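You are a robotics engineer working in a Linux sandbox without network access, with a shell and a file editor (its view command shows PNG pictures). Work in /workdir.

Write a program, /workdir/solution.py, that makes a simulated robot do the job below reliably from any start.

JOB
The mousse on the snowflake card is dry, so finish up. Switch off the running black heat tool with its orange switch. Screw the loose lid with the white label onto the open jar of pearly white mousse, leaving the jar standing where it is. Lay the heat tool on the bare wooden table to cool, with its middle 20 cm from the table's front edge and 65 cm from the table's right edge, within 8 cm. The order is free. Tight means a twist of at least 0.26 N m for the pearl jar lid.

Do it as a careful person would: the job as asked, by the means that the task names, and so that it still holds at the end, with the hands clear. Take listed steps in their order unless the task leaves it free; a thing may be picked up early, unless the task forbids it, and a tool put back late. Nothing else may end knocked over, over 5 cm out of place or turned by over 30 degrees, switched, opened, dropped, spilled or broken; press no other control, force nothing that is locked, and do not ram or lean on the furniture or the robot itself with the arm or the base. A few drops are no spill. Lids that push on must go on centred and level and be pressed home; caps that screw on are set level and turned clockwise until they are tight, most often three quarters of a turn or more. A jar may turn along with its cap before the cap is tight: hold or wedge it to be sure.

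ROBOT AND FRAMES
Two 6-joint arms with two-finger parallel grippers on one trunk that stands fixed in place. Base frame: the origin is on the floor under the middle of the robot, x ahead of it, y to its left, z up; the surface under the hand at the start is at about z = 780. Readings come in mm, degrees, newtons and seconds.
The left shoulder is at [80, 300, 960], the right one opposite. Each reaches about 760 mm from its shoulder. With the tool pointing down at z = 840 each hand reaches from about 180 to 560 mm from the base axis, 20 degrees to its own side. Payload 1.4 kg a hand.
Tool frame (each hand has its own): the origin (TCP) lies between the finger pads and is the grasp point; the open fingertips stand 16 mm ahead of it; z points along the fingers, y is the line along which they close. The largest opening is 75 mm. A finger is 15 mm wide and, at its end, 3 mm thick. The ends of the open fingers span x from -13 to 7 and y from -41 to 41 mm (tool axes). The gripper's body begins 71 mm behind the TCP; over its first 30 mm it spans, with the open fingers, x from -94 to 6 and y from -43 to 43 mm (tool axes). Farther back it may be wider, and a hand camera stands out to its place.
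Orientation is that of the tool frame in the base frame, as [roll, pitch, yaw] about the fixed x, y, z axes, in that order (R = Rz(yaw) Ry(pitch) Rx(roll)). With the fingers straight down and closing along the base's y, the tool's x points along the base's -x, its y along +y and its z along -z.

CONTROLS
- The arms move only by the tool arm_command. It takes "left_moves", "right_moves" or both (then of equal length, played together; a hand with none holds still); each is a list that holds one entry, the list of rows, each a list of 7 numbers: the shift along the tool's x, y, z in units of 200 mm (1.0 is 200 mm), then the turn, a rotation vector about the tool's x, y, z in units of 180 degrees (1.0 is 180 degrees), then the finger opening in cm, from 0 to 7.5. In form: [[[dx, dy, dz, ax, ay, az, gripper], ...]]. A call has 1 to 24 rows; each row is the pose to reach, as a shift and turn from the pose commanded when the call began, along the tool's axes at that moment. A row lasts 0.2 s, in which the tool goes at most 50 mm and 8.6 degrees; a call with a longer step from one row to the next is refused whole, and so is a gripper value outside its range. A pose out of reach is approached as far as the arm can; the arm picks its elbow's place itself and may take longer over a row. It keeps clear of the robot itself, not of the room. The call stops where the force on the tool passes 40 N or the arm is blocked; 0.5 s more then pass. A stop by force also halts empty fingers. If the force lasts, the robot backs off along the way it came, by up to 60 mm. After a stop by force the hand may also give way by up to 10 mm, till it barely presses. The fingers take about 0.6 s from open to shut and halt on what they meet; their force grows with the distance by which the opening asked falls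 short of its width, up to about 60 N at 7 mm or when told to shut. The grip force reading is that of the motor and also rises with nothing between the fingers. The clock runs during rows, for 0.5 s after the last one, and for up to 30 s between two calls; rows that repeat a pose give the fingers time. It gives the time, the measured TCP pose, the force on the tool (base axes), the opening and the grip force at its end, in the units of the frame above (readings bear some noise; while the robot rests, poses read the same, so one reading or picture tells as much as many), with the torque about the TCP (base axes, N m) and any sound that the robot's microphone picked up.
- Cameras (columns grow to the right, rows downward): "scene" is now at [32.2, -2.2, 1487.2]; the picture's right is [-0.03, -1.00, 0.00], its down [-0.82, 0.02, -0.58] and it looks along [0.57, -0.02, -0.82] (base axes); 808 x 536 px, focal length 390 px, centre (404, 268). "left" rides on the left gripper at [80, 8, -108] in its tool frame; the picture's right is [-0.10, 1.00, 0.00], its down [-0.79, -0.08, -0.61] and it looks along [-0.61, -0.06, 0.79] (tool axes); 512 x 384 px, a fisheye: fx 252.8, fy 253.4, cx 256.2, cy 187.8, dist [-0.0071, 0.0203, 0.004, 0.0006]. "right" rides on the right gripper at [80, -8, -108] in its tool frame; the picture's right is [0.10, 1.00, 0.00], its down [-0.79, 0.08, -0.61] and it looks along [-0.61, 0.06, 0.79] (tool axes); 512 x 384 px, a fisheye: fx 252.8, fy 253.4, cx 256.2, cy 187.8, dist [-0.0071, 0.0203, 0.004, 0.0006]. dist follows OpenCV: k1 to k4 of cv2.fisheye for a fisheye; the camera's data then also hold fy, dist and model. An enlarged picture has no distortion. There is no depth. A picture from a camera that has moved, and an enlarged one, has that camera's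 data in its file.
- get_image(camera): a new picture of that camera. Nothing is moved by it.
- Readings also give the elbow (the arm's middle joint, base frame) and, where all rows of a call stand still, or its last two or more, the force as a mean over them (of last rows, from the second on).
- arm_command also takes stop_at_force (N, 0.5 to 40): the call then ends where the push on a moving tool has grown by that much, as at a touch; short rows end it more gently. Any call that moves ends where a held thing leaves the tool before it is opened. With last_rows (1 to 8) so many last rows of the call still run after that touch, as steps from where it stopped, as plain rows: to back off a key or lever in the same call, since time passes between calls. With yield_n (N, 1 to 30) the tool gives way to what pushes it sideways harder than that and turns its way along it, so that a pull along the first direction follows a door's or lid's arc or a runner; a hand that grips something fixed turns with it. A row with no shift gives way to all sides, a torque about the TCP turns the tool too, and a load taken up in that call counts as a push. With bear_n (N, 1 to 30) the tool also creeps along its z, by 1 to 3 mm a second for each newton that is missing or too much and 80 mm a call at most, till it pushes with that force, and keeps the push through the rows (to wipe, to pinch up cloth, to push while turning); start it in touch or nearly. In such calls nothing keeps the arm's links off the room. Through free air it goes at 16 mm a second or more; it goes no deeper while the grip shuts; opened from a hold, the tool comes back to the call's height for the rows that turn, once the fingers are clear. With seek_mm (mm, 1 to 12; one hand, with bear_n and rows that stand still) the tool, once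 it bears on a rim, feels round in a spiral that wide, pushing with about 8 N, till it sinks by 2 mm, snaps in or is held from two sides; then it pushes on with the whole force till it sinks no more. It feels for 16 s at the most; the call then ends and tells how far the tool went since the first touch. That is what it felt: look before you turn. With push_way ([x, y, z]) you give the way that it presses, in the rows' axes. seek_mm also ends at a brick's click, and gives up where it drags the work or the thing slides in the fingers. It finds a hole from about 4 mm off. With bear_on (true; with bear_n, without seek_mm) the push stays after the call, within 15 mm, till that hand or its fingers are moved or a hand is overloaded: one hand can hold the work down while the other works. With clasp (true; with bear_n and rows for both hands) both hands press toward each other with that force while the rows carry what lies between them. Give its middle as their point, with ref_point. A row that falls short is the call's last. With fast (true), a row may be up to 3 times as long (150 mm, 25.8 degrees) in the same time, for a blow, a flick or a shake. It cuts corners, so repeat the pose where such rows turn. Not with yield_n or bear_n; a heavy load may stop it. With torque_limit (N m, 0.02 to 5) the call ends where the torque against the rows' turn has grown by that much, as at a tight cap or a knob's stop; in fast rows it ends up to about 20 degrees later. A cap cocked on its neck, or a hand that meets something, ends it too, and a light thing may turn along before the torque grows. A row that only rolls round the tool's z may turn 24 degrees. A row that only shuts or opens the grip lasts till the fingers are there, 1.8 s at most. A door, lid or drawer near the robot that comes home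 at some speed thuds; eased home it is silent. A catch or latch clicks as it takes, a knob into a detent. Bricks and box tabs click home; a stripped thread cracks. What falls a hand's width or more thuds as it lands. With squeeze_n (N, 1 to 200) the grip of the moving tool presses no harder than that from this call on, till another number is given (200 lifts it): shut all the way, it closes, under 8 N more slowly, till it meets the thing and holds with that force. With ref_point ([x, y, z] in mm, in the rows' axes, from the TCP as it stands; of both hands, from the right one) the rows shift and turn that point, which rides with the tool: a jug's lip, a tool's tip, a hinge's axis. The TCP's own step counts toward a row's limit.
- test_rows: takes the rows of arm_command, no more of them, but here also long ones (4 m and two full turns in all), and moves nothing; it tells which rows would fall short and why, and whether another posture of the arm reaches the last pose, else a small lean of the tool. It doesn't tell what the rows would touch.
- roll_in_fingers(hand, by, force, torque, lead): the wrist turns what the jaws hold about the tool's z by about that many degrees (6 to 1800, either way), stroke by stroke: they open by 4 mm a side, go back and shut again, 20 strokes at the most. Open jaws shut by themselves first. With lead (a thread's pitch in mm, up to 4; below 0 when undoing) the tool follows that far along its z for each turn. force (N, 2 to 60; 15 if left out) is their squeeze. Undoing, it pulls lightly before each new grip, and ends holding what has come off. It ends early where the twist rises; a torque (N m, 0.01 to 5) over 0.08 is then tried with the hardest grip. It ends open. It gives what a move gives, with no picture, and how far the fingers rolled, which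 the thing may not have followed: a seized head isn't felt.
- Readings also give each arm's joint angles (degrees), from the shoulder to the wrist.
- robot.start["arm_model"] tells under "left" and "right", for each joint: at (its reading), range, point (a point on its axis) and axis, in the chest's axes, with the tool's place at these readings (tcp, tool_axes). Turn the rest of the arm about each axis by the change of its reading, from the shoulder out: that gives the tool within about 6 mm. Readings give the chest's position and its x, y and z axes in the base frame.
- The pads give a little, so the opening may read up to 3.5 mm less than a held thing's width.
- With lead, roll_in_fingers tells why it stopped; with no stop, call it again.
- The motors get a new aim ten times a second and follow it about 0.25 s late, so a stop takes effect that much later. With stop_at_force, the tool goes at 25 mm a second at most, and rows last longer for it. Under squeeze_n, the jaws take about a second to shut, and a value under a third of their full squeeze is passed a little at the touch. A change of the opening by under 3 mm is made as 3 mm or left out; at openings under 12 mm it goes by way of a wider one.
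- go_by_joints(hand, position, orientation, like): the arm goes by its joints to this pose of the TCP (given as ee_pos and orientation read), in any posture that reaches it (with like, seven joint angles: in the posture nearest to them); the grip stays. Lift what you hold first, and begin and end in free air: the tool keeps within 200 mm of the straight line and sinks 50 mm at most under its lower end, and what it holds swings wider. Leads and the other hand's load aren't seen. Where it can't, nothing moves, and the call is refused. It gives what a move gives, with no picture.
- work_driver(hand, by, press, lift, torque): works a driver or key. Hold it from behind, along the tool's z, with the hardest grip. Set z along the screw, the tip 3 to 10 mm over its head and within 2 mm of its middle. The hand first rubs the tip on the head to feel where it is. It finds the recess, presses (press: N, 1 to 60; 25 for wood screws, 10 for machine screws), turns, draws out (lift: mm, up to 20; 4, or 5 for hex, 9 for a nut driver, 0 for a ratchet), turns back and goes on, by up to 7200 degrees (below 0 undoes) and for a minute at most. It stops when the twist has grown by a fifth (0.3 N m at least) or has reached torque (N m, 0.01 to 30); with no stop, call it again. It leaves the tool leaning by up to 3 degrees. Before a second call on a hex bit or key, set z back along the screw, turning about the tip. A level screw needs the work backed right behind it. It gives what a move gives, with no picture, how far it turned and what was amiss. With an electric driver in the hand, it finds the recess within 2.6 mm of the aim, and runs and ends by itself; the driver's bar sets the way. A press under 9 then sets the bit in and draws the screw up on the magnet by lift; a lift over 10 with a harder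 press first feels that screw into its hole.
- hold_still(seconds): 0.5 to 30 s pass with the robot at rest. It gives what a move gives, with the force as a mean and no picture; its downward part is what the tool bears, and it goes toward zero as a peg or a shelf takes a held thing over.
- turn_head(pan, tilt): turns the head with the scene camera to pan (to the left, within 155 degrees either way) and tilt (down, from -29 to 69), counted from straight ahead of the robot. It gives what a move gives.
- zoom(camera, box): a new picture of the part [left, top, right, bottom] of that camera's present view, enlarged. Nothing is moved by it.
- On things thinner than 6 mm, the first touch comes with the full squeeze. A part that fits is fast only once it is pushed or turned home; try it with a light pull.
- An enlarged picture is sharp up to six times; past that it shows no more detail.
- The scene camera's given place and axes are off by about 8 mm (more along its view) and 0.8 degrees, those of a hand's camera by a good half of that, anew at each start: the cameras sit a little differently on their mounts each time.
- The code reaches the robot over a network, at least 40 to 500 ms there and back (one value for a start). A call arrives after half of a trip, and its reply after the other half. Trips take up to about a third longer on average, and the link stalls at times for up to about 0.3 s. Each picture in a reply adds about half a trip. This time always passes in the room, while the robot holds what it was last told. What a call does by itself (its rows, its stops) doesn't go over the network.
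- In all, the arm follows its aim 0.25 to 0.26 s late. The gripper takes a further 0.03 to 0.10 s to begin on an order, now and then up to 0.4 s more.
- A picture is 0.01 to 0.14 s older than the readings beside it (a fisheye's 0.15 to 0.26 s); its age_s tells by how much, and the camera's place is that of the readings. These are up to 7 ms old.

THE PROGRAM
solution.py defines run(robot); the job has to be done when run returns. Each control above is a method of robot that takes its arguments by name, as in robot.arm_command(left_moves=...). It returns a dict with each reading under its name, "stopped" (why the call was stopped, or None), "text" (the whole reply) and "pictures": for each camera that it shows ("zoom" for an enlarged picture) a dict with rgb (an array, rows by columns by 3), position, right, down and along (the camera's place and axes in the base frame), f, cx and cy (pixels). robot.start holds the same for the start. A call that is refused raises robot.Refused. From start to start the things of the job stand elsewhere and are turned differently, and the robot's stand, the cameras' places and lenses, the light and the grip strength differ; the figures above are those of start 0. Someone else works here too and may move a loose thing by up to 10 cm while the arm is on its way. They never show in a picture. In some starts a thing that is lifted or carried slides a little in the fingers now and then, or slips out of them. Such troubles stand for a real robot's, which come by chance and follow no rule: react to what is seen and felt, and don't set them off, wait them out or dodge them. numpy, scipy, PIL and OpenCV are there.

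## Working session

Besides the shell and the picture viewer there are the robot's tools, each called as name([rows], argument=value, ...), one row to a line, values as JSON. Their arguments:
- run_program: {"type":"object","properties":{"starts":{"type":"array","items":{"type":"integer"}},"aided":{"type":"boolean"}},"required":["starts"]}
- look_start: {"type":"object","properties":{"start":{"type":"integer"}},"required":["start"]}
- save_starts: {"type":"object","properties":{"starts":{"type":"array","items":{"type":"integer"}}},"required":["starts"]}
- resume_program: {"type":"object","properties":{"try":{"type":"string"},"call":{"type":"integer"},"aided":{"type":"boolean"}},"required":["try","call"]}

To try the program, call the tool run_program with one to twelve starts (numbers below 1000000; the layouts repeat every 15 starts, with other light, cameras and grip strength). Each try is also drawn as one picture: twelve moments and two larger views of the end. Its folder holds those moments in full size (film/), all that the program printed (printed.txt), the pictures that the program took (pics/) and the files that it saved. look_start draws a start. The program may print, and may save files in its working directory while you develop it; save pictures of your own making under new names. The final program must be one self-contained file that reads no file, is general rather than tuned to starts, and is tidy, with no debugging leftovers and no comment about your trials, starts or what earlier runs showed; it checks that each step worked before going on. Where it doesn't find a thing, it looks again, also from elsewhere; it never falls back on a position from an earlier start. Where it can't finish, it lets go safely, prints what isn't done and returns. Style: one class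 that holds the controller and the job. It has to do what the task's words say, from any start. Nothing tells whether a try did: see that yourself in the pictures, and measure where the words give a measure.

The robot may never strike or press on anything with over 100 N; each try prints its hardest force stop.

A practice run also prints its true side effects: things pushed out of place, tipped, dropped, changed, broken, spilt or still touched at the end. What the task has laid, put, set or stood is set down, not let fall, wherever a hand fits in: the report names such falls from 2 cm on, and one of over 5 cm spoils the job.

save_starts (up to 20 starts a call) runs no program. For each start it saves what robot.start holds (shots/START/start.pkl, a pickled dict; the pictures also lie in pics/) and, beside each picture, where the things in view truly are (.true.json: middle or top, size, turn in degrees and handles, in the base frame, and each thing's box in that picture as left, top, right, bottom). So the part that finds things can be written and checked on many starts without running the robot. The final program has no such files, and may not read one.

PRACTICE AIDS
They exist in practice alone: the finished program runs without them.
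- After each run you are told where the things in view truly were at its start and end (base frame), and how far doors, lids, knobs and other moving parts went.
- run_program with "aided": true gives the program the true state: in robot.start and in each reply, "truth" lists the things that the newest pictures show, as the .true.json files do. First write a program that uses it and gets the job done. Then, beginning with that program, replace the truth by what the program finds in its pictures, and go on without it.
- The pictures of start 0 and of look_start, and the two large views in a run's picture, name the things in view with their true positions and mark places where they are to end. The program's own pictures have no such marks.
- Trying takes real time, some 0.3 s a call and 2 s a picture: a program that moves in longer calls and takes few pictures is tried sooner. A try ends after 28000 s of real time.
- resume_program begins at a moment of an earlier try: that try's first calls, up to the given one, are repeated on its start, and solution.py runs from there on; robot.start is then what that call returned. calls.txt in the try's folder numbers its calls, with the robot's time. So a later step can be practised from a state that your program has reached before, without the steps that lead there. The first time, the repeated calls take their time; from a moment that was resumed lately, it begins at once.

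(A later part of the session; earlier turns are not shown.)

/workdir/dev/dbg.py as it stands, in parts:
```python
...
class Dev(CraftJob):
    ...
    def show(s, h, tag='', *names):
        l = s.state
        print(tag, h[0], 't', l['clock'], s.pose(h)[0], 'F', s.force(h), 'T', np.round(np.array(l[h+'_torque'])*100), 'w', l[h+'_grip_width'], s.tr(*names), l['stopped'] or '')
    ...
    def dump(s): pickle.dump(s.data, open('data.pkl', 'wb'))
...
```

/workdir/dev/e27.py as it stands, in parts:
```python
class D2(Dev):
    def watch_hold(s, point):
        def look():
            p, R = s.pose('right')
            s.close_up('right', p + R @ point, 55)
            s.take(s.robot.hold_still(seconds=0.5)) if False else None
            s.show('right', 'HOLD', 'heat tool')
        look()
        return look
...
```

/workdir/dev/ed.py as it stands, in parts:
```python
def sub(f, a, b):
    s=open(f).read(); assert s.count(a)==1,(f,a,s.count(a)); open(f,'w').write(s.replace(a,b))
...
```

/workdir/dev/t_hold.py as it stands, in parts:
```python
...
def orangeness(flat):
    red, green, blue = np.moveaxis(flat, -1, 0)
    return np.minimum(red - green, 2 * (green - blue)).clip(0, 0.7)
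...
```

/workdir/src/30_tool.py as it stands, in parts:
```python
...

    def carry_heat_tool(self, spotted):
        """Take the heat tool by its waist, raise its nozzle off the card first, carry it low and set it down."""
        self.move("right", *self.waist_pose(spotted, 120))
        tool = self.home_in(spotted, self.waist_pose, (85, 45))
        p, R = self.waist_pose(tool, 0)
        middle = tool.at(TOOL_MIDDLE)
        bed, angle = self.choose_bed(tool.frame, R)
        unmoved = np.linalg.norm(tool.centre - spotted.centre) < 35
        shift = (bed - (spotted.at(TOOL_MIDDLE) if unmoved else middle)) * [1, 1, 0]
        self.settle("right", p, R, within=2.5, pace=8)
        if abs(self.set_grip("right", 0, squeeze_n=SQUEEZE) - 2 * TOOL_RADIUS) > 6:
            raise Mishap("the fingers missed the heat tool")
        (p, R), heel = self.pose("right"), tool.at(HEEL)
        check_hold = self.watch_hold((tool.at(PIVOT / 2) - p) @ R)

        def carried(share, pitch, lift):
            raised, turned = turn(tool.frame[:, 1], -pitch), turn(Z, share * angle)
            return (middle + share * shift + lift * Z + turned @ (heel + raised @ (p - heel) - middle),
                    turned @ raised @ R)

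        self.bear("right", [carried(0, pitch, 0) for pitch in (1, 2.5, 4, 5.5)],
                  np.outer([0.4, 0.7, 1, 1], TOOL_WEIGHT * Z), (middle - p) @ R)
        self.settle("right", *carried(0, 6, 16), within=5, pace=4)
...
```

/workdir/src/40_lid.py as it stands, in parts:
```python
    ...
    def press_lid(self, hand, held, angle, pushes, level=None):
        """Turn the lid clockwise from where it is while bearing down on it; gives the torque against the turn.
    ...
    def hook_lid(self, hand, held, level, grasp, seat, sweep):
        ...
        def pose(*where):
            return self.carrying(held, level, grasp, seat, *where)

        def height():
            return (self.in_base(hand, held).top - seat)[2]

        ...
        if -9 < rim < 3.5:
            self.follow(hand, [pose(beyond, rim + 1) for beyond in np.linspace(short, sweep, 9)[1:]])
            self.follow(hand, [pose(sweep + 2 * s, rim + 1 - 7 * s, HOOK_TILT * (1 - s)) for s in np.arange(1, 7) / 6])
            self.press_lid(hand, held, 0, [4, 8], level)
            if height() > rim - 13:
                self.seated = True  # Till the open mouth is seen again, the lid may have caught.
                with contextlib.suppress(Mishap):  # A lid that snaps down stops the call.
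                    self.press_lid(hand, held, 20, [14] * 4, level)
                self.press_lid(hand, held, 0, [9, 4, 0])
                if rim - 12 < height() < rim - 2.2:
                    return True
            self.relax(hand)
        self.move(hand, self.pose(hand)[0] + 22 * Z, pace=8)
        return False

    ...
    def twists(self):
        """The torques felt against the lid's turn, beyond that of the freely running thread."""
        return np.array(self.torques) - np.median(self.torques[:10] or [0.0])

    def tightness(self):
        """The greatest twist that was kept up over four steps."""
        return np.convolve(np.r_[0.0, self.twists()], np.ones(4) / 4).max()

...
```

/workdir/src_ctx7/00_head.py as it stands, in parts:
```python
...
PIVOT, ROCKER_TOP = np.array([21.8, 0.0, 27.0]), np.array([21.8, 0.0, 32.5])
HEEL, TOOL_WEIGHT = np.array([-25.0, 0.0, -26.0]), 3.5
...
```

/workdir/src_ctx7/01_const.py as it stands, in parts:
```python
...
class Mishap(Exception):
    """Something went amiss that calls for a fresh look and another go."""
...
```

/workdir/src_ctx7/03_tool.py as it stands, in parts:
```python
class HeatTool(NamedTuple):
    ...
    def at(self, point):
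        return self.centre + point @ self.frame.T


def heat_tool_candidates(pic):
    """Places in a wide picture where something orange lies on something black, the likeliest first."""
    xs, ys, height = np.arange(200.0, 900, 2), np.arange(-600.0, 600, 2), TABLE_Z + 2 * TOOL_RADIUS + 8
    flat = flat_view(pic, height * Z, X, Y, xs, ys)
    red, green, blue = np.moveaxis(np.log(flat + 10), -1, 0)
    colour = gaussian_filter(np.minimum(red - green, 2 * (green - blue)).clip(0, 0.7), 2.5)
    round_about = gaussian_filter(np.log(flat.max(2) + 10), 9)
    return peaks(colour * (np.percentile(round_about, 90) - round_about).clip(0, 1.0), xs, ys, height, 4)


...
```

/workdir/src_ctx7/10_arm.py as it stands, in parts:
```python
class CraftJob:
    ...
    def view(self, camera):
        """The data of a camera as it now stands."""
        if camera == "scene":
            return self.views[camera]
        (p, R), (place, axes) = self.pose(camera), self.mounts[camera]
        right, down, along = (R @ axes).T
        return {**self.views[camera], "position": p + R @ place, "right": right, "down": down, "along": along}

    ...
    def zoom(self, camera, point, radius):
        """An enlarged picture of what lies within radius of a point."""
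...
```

```bash
cd /workdir && python3 - <<'EOF'
import sys; sys.path.insert(0,'dev')
from ed import *
sub('src/03_tool.py', '''def heat_tool_candidates(pic):''', '''def orangeness(rgb):
    red, green, blue = np.moveaxis(np.log(rgb + 10.0), -1, 0)
    return np.minimum(red - green, 2 * (green - blue)).clip(0, 0.7)


def orange_spot(pic):
    """Row and column of a close-up's chief orange patch, in shares of the picture's size."""
    score = gaussian_filter(orangeness(pic["rgb"]) ** 2, len(pic["rgb"]) / 28)
    return np.array(np.unravel_index(score.argmax(), score.shape)) / score.shape


def heat_tool_candidates(pic):''')
sub('src/03_tool.py', '''    red, green, blue = np.moveaxis(np.log(flat + 10), -1, 0)
    colour = gaussian_filter(np.minimum(red - green, 2 * (green - blue)).clip(0, 0.7), 2.5)
    round_about = gaussian_filter(np.log(flat.max(2) + 10), 9)
''', '''    colour, round_about = gaussian_filter(orangeness(flat), 2.5), gaussian_filter(np.log(flat.max(2) + 10), 9)
''')
sub('src/30_tool.py', '''        (p, R), heel = self.pose("right"), tool.at(HEEL)
        check_hold = self.watch_hold((tool.at(PIVOT / 2) - p) @ R)
''', '''        (p, R), heel, rocker = self.pose("right"), tool.at(HEEL), self.held_rocker()

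        def check_hold():
            if np.linalg.norm(self.held_rocker() - rocker) > 7:
                raise Mishap("the heat tool has slid in the fingers")
''')
sub('src/30_tool.py', '''    def carry_heat_tool(self, spotted):''', '''    def held_rocker(self):
        """Where the rocker of the held heat tool lies across the hand camera's view."""
        return 2 * 55 * orange_spot(self.zoom("right", self.pose("right")[0], 55))

    def carry_heat_tool(self, spotted):''')
sub('src/40_lid.py', '''                self.press_lid(hand, held, 0, [9, 4, 0])
                if rim - 12 < height() < rim - 2.2:
                    return True
''', '''                self.press_lid(hand, held, 0, [13])
                sunk = rim - height()
                self.press_lid(hand, held, 0, [9, 4, 0])
                if 2 < sunk < 14:
                    return True
''')
EOF
sed -n '/def carry_heat_tool/,/def lay_heat_tool/p' src/30_tool.py
cat > dev/e28.py <<'EOF'
class D2(Dev):
    def held_rocker(s):
        r = super().held_rocker(); s.show('right', f'HOLD {r}', 'heat tool'); return r
def run(robot):
    j = D2(robot); j.verbose = lambda n: 'relax' in n or 'level_rocker' in n or ('carry_heat_tool' in n and 'home_in' not in n and 'park' not in n and 'set_down' not in n)
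    import contextlib, io
    out = io.StringIO()
    try:
        with contextlib.redirect_stdout(out): j.run()
    finally:
        open('log.txt', 'w').write(out.getvalue()); j.dump()
        print('\n'.join(l[:150] for l in out.getvalue().splitlines() if l.startswith(('Trouble', 'While', 'Not', 'The', '   sunk'))), np.round(100 * j.twists()[-6:]), len(j.torques), round(j.tightness(), 3), 'run', round(np.median(j.torques[:10] or [0]), 2), 'strokes', out.getvalue().count('\np-'))
EOF
dev/mk.sh dev/e28.py
```

```text
    def carry_heat_tool(self, spotted):
        """Take the heat tool by its waist, raise its nozzle off the card first, carry it low and set it down."""
        self.move("right", *self.waist_pose(spotted, 120))
        tool = self.home_in(spotted, self.waist_pose, (85, 45))
        p, R = self.waist_pose(tool, 0)
        middle = tool.at(TOOL_MIDDLE)
        bed, angle = self.choose_bed(tool.frame, R)
        unmoved = np.linalg.norm(tool.centre - spotted.centre) < 35
        shift = (bed - (spotted.at(TOOL_MIDDLE) if unmoved else middle)) * [1, 1, 0]
        self.settle("right", p, R, within=2.5, pace=8)
        if abs(self.set_grip("right", 0, squeeze_n=SQUEEZE) - 2 * TOOL_RADIUS) > 6:
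            raise Mishap("the fingers missed the heat tool")
        (p, R), heel, rocker = self.pose("right"), tool.at(HEEL), self.held_rocker()

        def check_hold():
            if np.linalg.norm(self.held_rocker() - rocker) > 7:
                raise Mishap("the heat tool has slid in the fingers")

        def carried(share, pitch, lift):
            raised, turned = turn(tool.frame[:, 1], -pitch), turn(Z, share * angle)
            return (middle + share * shift + lift * Z + turned @ (heel + raised @ (p - heel) - middle),
                    turned @ raised @ R)

        self.bear("right", [carried(0, pitch, 0) for pitch in (1, 2.5, 4, 5.5)],
                  np.outer([0.4, 0.7, 1, 1], TOOL_WEIGHT * Z), (middle - p) @ R)
        self.settle("right", *carried(0, 6, 16), within=5, pace=4)
        shares = np.linspace(0, 1, int(max(np.linalg.norm(shift) / 12, abs(angle) / 3)) + 2)[1:]
        for leg in np.array_split(shares, len(shares) // 6 + 1):
            check_hold()
            self.follow("right", [carried(share, 6, 16) for share in leg])
        check_hold()
        self.move("right", *carried(1, 1.5, 6), pace=4)
        self.let_go("right")

    def lay_heat_tool(self):
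```

run_program(starts=[48161,36145,104674,13907,61235,81452], aided=true)

```text
start 48161: the program ran to its end; ended at 257 s after 278 calls; force stops 0; side effects: none; picture: runs/054_start48161/film.png
truly, at the start (base frame, mm): heat tool switch middle [517.0, -103.0, 841.0], turned to 14.0 degrees (shut 0.0, open 14.0); pearl mousse jar middle [312.0, 26.0, 795.0], turned -48.0 degrees; heat tool middle [541.0, -78.0, 813.0], turned 45.0 degrees; craft table middle [602.0, 0.0, 390.0], turned -90.0 degrees; plain teal card middle [495.0, 385.0, 780.0], its own corners [[436.0, 451.0, 780.0], [446.0, 311.0, 780.0], [554.0, 319.0, 780.0], [544.0, 459.0, 780.0]], 100% lying open; pearl jar lid middle [340.0, 160.0, 787.0], turned -90.0 degrees; craft spatula middle [300.0, 404.0, 786.0], turned -90.0 degrees; heat tool cord middle [555.0, -409.0, 788.0]; right tape strip middle [583.0, -132.0, 789.0], turned -90.0 degrees; white card middle [630.0, 390.0, 780.0], its own corners [[582.0, 464.0, 780.0], [570.0, 325.0, 780.0], [678.0, 316.0, 780.0], [690.0, 455.0, 780.0]], 100% lying open; wire stand middle [582.0, -102.0, 813.0], turned to 0.0 degrees (shut 0.0, open 65.0); snowflake stencil middle [577.0, -57.0, 787.0], turned -84.0 degrees; heat tool plug middle [580.0, -575.0, 828.0], turned -90.0 degrees; left tape strip middle [543.0, 4.0, 789.0], turned -90.0 degrees; teal snowflake card middle [612.0, 46.0, 787.0], its own corners [[525.0, 62.0, 787.0], [618.0, -43.0, 788.0], [698.0, 29.0, 787.0], [606.0, 134.0, 787.0]], 100% lying open; brown gift tag middle [750.0, 370.0, 781.0], turned -82.0 degrees
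truly, at the end (base frame, mm): heat tool switch middle [363.0, -233.0, 834.0], turned to -0.1 degrees (shut 0.0, open 14.0); pearl mousse jar middle [317.0, 23.0, 795.0], turned -70.0 degrees; heat tool middle [359.0, -198.0, 806.0], turned 95.0 degrees; craft table middle [602.0, 0.0, 390.0], turned -90.0 degrees; craft spatula middle [300.0, 404.0, 786.0], turned -90.0 degrees; plain teal card middle [495.0, 385.0, 780.0], its own corners [[436.0, 451.0, 780.0], [446.0, 311.0, 780.0], [554.0, 319.0, 780.0], [544.0, 459.0, 780.0]], 100% lying open; wire stand middle [403.0, -183.0, 804.0], turned to 0.0 degrees (shut 0.0, open 65.0); heat tool cord middle [563.0, -452.0, 787.0]; heat tool plug middle [580.0, -575.0, 828.0], turned -90.0 degrees; white card middle [630.0, 390.0, 780.0], its own corners [[582.0, 464.0, 780.0], [570.0, 325.0, 780.0], [678.0, 316.0, 780.0], [690.0, 455.0, 780.0]], 100% lying open; pearl jar lid middle [317.0, 23.0, 806.0], turned -38.0 degrees; cotton rag middle [545.0, 696.0, 781.0], its own corners [[427.0, 809.0, 781.0], [428.0, 593.0, 781.0], [647.0, 592.0, 781.0], [647.0, 807.0, 782.0]], 100% lying open; right tape strip middle [583.0, -132.0, 789.0], turned -90.0 degrees
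truly, parts that move: heat tool switch turns from 0 (shut) to 14 (open) degrees: 14 at the start, -1.8 to 14 on the way, -0.1 at the end; wire stand turns from 0 (shut) to 65 (open) degrees: 0 at the start, 0 to 0 on the way, 0 at the end
The job is done. [35. 34. 23. 25. 31. 20.] 25 0.293 run 0.13 strokes 2

start 36145: the program ran to its end; ended at 303 s after 277 calls; force stops 0; side effects: none; picture: runs/054_start36145/film.png
truly, at the start (base frame, mm): heat tool switch middle [567.0, -103.0, 841.0], turned to 14.0 degrees (shut 0.0, open 14.0); pearl mousse jar middle [413.0, -17.0, 795.0], turned -124.0 degrees; heat tool middle [591.0, -78.0, 813.0], turned 45.0 degrees; craft table middle [652.0, 0.0, 390.0], turned -90.0 degrees; pearl jar lid middle [390.0, 160.0, 787.0], turned -90.0 degrees; craft spatula middle [350.0, 404.0, 786.0], turned -90.0 degrees; plain teal card middle [545.0, 385.0, 780.0], its own corners [[486.0, 451.0, 780.0], [496.0, 311.0, 780.0], [604.0, 319.0, 780.0], [594.0, 459.0, 780.0]], 100% lying open; heat tool cord middle [605.0, -409.0, 788.0]; right tape strip middle [633.0, -132.0, 789.0], turned -90.0 degrees; wire stand middle [632.0, -102.0, 813.0], turned to 0.0 degrees (shut 0.0, open 65.0); white card middle [680.0, 390.0, 780.0], its own corners [[632.0, 464.0, 780.0], [620.0, 325.0, 780.0], [728.0, 316.0, 780.0], [740.0, 455.0, 780.0]], 100% lying open; snowflake stencil middle [627.0, -57.0, 787.0], turned -84.0 degrees; left tape strip middle [593.0, 4.0, 789.0], turned -90.0 degrees; heat tool plug middle [630.0, -575.0, 828.0], turned -90.0 degrees; teal snowflake card middle [662.0, 46.0, 787.0], its own corners [[575.0, 62.0, 787.0], [668.0, -43.0, 788.0], [748.0, 29.0, 787.0], [656.0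, 134.0, 787.0]], 100% lying open; far tape strip middle [713.0, -35.0, 789.0], turned -90.0 degrees
truly, at the end (base frame, mm): heat tool switch middle [390.0, -231.0, 834.0], turned to -0.1 degrees (shut 0.0, open 14.0); pearl mousse jar middle [415.0, -26.0, 795.0], turned -133.0 degrees; heat tool middle [381.0, -198.0, 806.0], turned 103.0 degrees; craft table middle [652.0, 0.0, 390.0], turned -90.0 degrees; craft spatula middle [350.0, 404.0, 786.0], turned -90.0 degrees; wire stand middle [422.0, -176.0, 804.0], turned to 0.0 degrees (shut 0.0, open 65.0); plain teal card middle [545.0, 385.0, 780.0], its own corners [[486.0, 451.0, 780.0], [496.0, 311.0, 780.0], [604.0, 319.0, 780.0], [594.0, 459.0, 780.0]], 100% lying open; heat tool cord middle [616.0, -449.0, 788.0]; heat tool plug middle [630.0, -575.0, 828.0], turned -90.0 degrees; pearl jar lid middle [415.0, -26.0, 806.0], turned -16.0 degrees; white card middle [680.0, 390.0, 780.0], its own corners [[632.0, 464.0, 780.0], [620.0, 325.0, 780.0], [728.0, 316.0, 780.0], [740.0, 455.0, 780.0]], 100% lying open
truly, parts that move: heat tool switch turns from 0 (shut) to 14 (open) degrees: 14 at the start, -1.6 to 14 on the way, -0.1 at the end; wire stand turns from 0 (shut) to 65 (open) degrees: 0 at the start, 0 to 0 on the way, 0 at the end
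The job is done. [22. 25. 28. 34. 29. 30.] 23 0.301 run 0.11 strokes 1

start 104674: the program ran to its end; ended at 254 s after 270 calls; force stops 0; side effects: none; picture: runs/054_start104674/film.png
truly, at the start (base frame, mm): heat tool switch middle [567.0, -103.0, 841.0], turned to 14.0 degrees (shut 0.0, open 14.0); pearl mousse jar middle [365.0, 16.0, 795.0], turned -141.0 degrees; heat tool middle [591.0, -78.0, 813.0], turned 45.0 degrees; craft table middle [652.0, 0.0, 390.0], turned -90.0 degrees; pearl jar lid middle [390.0, 160.0, 787.0], turned -90.0 degrees; craft spatula middle [350.0, 404.0, 786.0], turned -90.0 degrees; plain teal card middle [545.0, 385.0, 780.0], its own corners [[486.0, 451.0, 780.0], [496.0, 311.0, 780.0], [604.0, 319.0, 780.0], [594.0, 459.0, 780.0]], 100% lying open; heat tool cord middle [605.0, -409.0, 788.0]; right tape strip middle [633.0, -132.0, 789.0], turned -90.0 degrees; white card middle [680.0, 390.0, 780.0], its own corners [[632.0, 464.0, 780.0], [620.0, 325.0, 780.0], [728.0, 316.0, 780.0], [740.0, 455.0, 780.0]], 100% lying open; wire stand middle [632.0, -102.0, 813.0], turned to 0.0 degrees (shut 0.0, open 65.0); snowflake stencil middle [627.0, -57.0, 787.0], turned -84.0 degrees; heat tool plug middle [630.0, -575.0, 828.0], turned -90.0 degrees; left tape strip middle [593.0, 4.0, 789.0], turned -90.0 degrees; teal snowflake card middle [662.0, 46.0, 787.0], its own corners [[575.0, 62.0, 787.0], [668.0, -43.0, 788.0], [748.0, 29.0, 787.0], [656.0, 134.0, 787.0]], 100% lying open; far tape strip middle [713.0, -35.0, 789.0], turned -90.0 degrees
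truly, at the end (base frame, mm): heat tool switch middle [381.0, -255.0, 834.0], turned to -0.1 degrees (shut 0.0, open 14.0); pearl mousse jar middle [366.0, 16.0, 795.0], turned -147.0 degrees; heat tool middle [389.0, -220.0, 806.0], turned 75.0 degrees; craft table middle [652.0, 0.0, 390.0], turned -90.0 degrees; craft spatula middle [350.0, 404.0, 786.0], turned -90.0 degrees; wire stand middle [436.0, -221.0, 805.0], turned to 0.0 degrees (shut 0.0, open 65.0); plain teal card middle [545.0, 385.0, 780.0], its own corners [[486.0, 451.0, 780.0], [496.0, 311.0, 780.0], [604.0, 319.0, 780.0], [594.0, 459.0, 780.0]], 100% lying open; heat tool cord middle [573.0, -451.0, 788.0]; heat tool plug middle [630.0, -575.0, 828.0], turned -90.0 degrees; pearl jar lid middle [366.0, 16.0, 806.0], turned -17.0 degrees; white card middle [680.0, 390.0, 780.0], its own corners [[632.0, 464.0, 780.0], [620.0, 325.0, 780.0], [728.0, 316.0, 780.0], [740.0, 455.0, 780.0]], 100% lying open
truly, parts that move: heat tool switch turns from 0 (shut) to 14 (open) degrees: 14 at the start, -2.6 to 14 on the way, -0.1 at the end; wire stand turns from 0 (shut) to 65 (open) degrees: 0 at the start, 0 to 0 on the way, 0 at the end
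The job is done. [29. 26. 34. 27. 28. 29.] 22 0.296 run 0.08 strokes 1

start 13907: the program ran to its end; ended at 281 s after 289 calls; force stops 0; side effects: none; picture: runs/054_start13907/film.png
truly, at the start (base frame, mm): heat tool switch middle [617.0, -153.0, 841.0], turned to 14.0 degrees (shut 0.0, open 14.0); pearl mousse jar middle [420.0, -60.0, 795.0], turned 141.0 degrees; heat tool middle [641.0, -128.0, 813.0], turned 45.0 degrees; craft table middle [702.0, -50.0, 390.0], turned -90.0 degrees; craft spatula middle [400.0, 354.0, 786.0], turned -90.0 degrees; pearl jar lid middle [440.0, 110.0, 787.0], turned -90.0 degrees; plain teal card middle [595.0, 335.0, 780.0], its own corners [[536.0, 401.0, 780.0], [546.0, 261.0, 780.0], [654.0, 269.0, 780.0], [644.0, 409.0, 780.0]], 100% lying open; heat tool cord middle [655.0, -459.0, 788.0]; right tape strip middle [683.0, -182.0, 789.0], turned -90.0 degrees; wire stand middle [682.0, -152.0, 813.0], turned to 0.0 degrees (shut 0.0, open 65.0); white card middle [730.0, 340.0, 780.0], its own corners [[682.0, 414.0, 780.0], [670.0, 275.0, 780.0], [778.0, 266.0, 780.0], [790.0, 405.0, 780.0]], 100% lying open; snowflake stencil middle [677.0, -107.0, 787.0], turned -84.0 degrees; left tape strip middle [643.0, -46.0, 789.0], turned -90.0 degrees; glass craft mat middle [733.0, -59.0, 783.0], turned -90.0 degrees; heat tool plug middle [680.0, -625.0, 828.0], turned -90.0 degrees; far tape strip middle [763.0, -85.0, 789.0], turned -90.0 degrees
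truly, at the end (base frame, mm): heat tool switch middle [429.0, -287.0, 834.0], turned to 0.0 degrees (shut 0.0, open 14.0); pearl mousse jar middle [428.0, -67.0, 795.0], turned 141.0 degrees; heat tool middle [437.0, -253.0, 806.0], turned 73.0 degrees; craft table middle [702.0, -50.0, 390.0], turned -90.0 degrees; craft spatula middle [400.0, 354.0, 786.0], turned -90.0 degrees; wire stand middle [485.0, -255.0, 804.0], turned to 0.1 degrees (shut 0.0, open 65.0); plain teal card middle [595.0, 335.0, 780.0], its own corners [[536.0, 401.0, 780.0], [546.0, 261.0, 780.0], [654.0, 269.0, 780.0], [644.0, 409.0, 780.0]], 100% lying open; pearl jar lid middle [428.0, -67.0, 806.0], turned -7.0 degrees; heat tool cord middle [616.0, -494.0, 788.0]
truly, parts that move: heat tool switch turns from 0 (shut) to 14 (open) degrees: 14 at the start, -2.8 to 14 on the way, 0 at the end; wire stand turns from 0 (shut) to 65 (open) degrees: 0 at the start, 0 to 0.1 on the way, 0.1 at the end
Trouble: the right hand was stopped: stopped in row 5 (right hand): the held thing left the tool; the commanded pose is now the measured one
The job is done. [-2. 17. 25. 26. 36. 35.] 21 0.307 run 0.1 strokes 2

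start 61235: the program ran to its end; ended at 325 s after 261 calls; force stops 0; side effects: none; picture: runs/054_start61235/film.png
truly, at the start (base frame, mm): heat tool switch middle [517.0, -103.0, 841.0], turned to 14.0 degrees (shut 0.0, open 14.0); pearl mousse jar middle [348.0, 41.0, 795.0], turned -45.0 degrees; heat tool middle [541.0, -78.0, 813.0], turned 45.0 degrees; craft table middle [602.0, 0.0, 390.0], turned -90.0 degrees; plain teal card middle [495.0, 385.0, 780.0], its own corners [[436.0, 451.0, 780.0], [446.0, 311.0, 780.0], [554.0, 319.0, 780.0], [544.0, 459.0, 780.0]], 100% lying open; pearl jar lid middle [340.0, 160.0, 787.0], turned -90.0 degrees; craft spatula middle [300.0, 404.0, 786.0], turned -90.0 degrees; heat tool cord middle [555.0, -409.0, 788.0]; right tape strip middle [583.0, -132.0, 789.0], turned -90.0 degrees; white card middle [630.0, 390.0, 780.0], its own corners [[582.0, 464.0, 780.0], [570.0, 325.0, 780.0], [678.0, 316.0, 780.0], [690.0, 455.0, 780.0]], 100% lying open; wire stand middle [582.0, -102.0, 813.0], turned to 0.0 degrees (shut 0.0, open 65.0); snowflake stencil middle [577.0, -57.0, 787.0], turned -84.0 degrees; heat tool plug middle [580.0, -575.0, 828.0], turned -90.0 degrees; left tape strip middle [543.0, 4.0, 789.0], turned -90.0 degrees; teal snowflake card middle [612.0, 46.0, 787.0], its own corners [[525.0, 62.0, 787.0], [618.0, -43.0, 788.0], [698.0, 29.0, 787.0], [606.0, 134.0, 787.0]], 100% lying open; brown gift tag middle [750.0, 370.0, 781.0], turned -82.0 degrees
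truly, at the end (base frame, mm): heat tool switch middle [359.0, -212.0, 834.0], turned to -0.1 degrees (shut 0.0, open 14.0); pearl mousse jar middle [349.0, 38.0, 795.0], turned -58.0 degrees; heat tool middle [356.0, -178.0, 806.0], turned 93.0 degrees; craft table middle [602.0, 0.0, 390.0], turned -90.0 degrees; craft spatula middle [300.0, 404.0, 786.0], turned -90.0 degrees; plain teal card middle [495.0, 385.0, 780.0], its own corners [[436.0, 451.0, 780.0], [446.0, 311.0, 780.0], [554.0, 319.0, 780.0], [544.0, 459.0, 780.0]], 100% lying open; wire stand middle [401.0, -163.0, 804.0], turned to 0.0 degrees (shut 0.0, open 65.0); heat tool cord middle [553.0, -445.0, 788.0]; heat tool plug middle [580.0, -575.0, 828.0], turned -90.0 degrees; pearl jar lid middle [349.0, 38.0, 806.0], turned -19.0 degrees; white card middle [630.0, 390.0, 780.0], its own corners [[582.0, 464.0, 780.0], [570.0, 325.0, 780.0], [678.0, 316.0, 780.0], [690.0, 455.0, 780.0]], 100% lying open; cotton rag middle [545.0, 696.0, 781.0], its own corners [[427.0, 809.0, 781.0], [428.0, 593.0, 781.0], [647.0, 592.0, 781.0], [647.0, 807.0, 782.0]], 100% lying open; right tape strip middle [583.0, -132.0, 789.0], turned -90.0 degrees
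truly, parts that move: heat tool switch turns from 0 (shut) to 14 (open) degrees: 14 at the start, -2.2 to 14 on the way, -0.1 at the end; wire stand turns from 0 (shut) to 65 (open) degrees: 0 at the start, 0 to 0 on the way, 0 at the end
The job is done. [ 2. 23. 27. 34. 31. 31.] 21 0.309 run 0.12 strokes 2

start 81452: the program ran to its end; ended at 271 s after 281 calls; force stops 0; side effects: none; picture: runs/054_start81452/film.png
truly, at the start (base frame, mm): heat tool switch middle [617.0, -153.0, 841.0], turned to 14.0 degrees (shut 0.0, open 14.0); pearl mousse jar middle [420.0, -60.0, 795.0], turned 141.0 degrees; heat tool middle [641.0, -128.0, 813.0], turned 45.0 degrees; craft table middle [702.0, -50.0, 390.0], turned -90.0 degrees; craft spatula middle [400.0, 354.0, 786.0], turned -90.0 degrees; pearl jar lid middle [440.0, 110.0, 787.0], turned -90.0 degrees; plain teal card middle [595.0, 335.0, 780.0], its own corners [[536.0, 401.0, 780.0], [546.0, 261.0, 780.0], [654.0, 269.0, 780.0], [644.0, 409.0, 780.0]], 100% lying open; heat tool cord middle [655.0, -459.0, 788.0]; right tape strip middle [683.0, -182.0, 789.0], turned -90.0 degrees; wire stand middle [682.0, -152.0, 813.0], turned to 0.0 degrees (shut 0.0, open 65.0); white card middle [730.0, 340.0, 780.0], its own corners [[682.0, 414.0, 780.0], [670.0, 275.0, 780.0], [778.0, 266.0, 780.0], [790.0, 405.0, 780.0]], 100% lying open; snowflake stencil middle [677.0, -107.0, 787.0], turned -84.0 degrees; left tape strip middle [643.0, -46.0, 789.0], turned -90.0 degrees; glass craft mat middle [733.0, -59.0, 783.0], turned -90.0 degrees; far tape strip middle [763.0, -85.0, 789.0], turned -90.0 degrees; heat tool plug middle [680.0, -625.0, 828.0], turned -90.0 degrees
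truly, at the end (base frame, mm): heat tool switch middle [435.0, -289.0, 834.0], turned to -0.1 degrees (shut 0.0, open 14.0); pearl mousse jar middle [427.0, -65.0, 795.0], turned 124.0 degrees; heat tool middle [443.0, -255.0, 806.0], turned 74.0 degrees; craft table middle [702.0, -50.0, 390.0], turned -90.0 degrees; craft spatula middle [400.0, 354.0, 786.0], turned -90.0 degrees; wire stand middle [490.0, -257.0, 804.0], turned to 0.0 degrees (shut 0.0, open 65.0); plain teal card middle [595.0, 335.0, 780.0], its own corners [[536.0, 401.0, 780.0], [546.0, 261.0, 780.0], [654.0, 269.0, 780.0], [644.0, 409.0, 780.0]], 100% lying open; pearl jar lid middle [427.0, -65.0, 806.0], turned -21.0 degrees; heat tool cord middle [622.0, -496.0, 788.0]
truly, parts that move: heat tool switch turns from 0 (shut) to 14 (open) degrees: 14 at the start, -2 to 14 on the way, -0.1 at the end; wire stand turns from 0 (shut) to 65 (open) degrees: 0 at the start, 0 to 0 on the way, 0 at the end
The job is done. [ 6. 25. 30. 30. 30. 32.] 22 0.304 run 0.12 strokes 2
```

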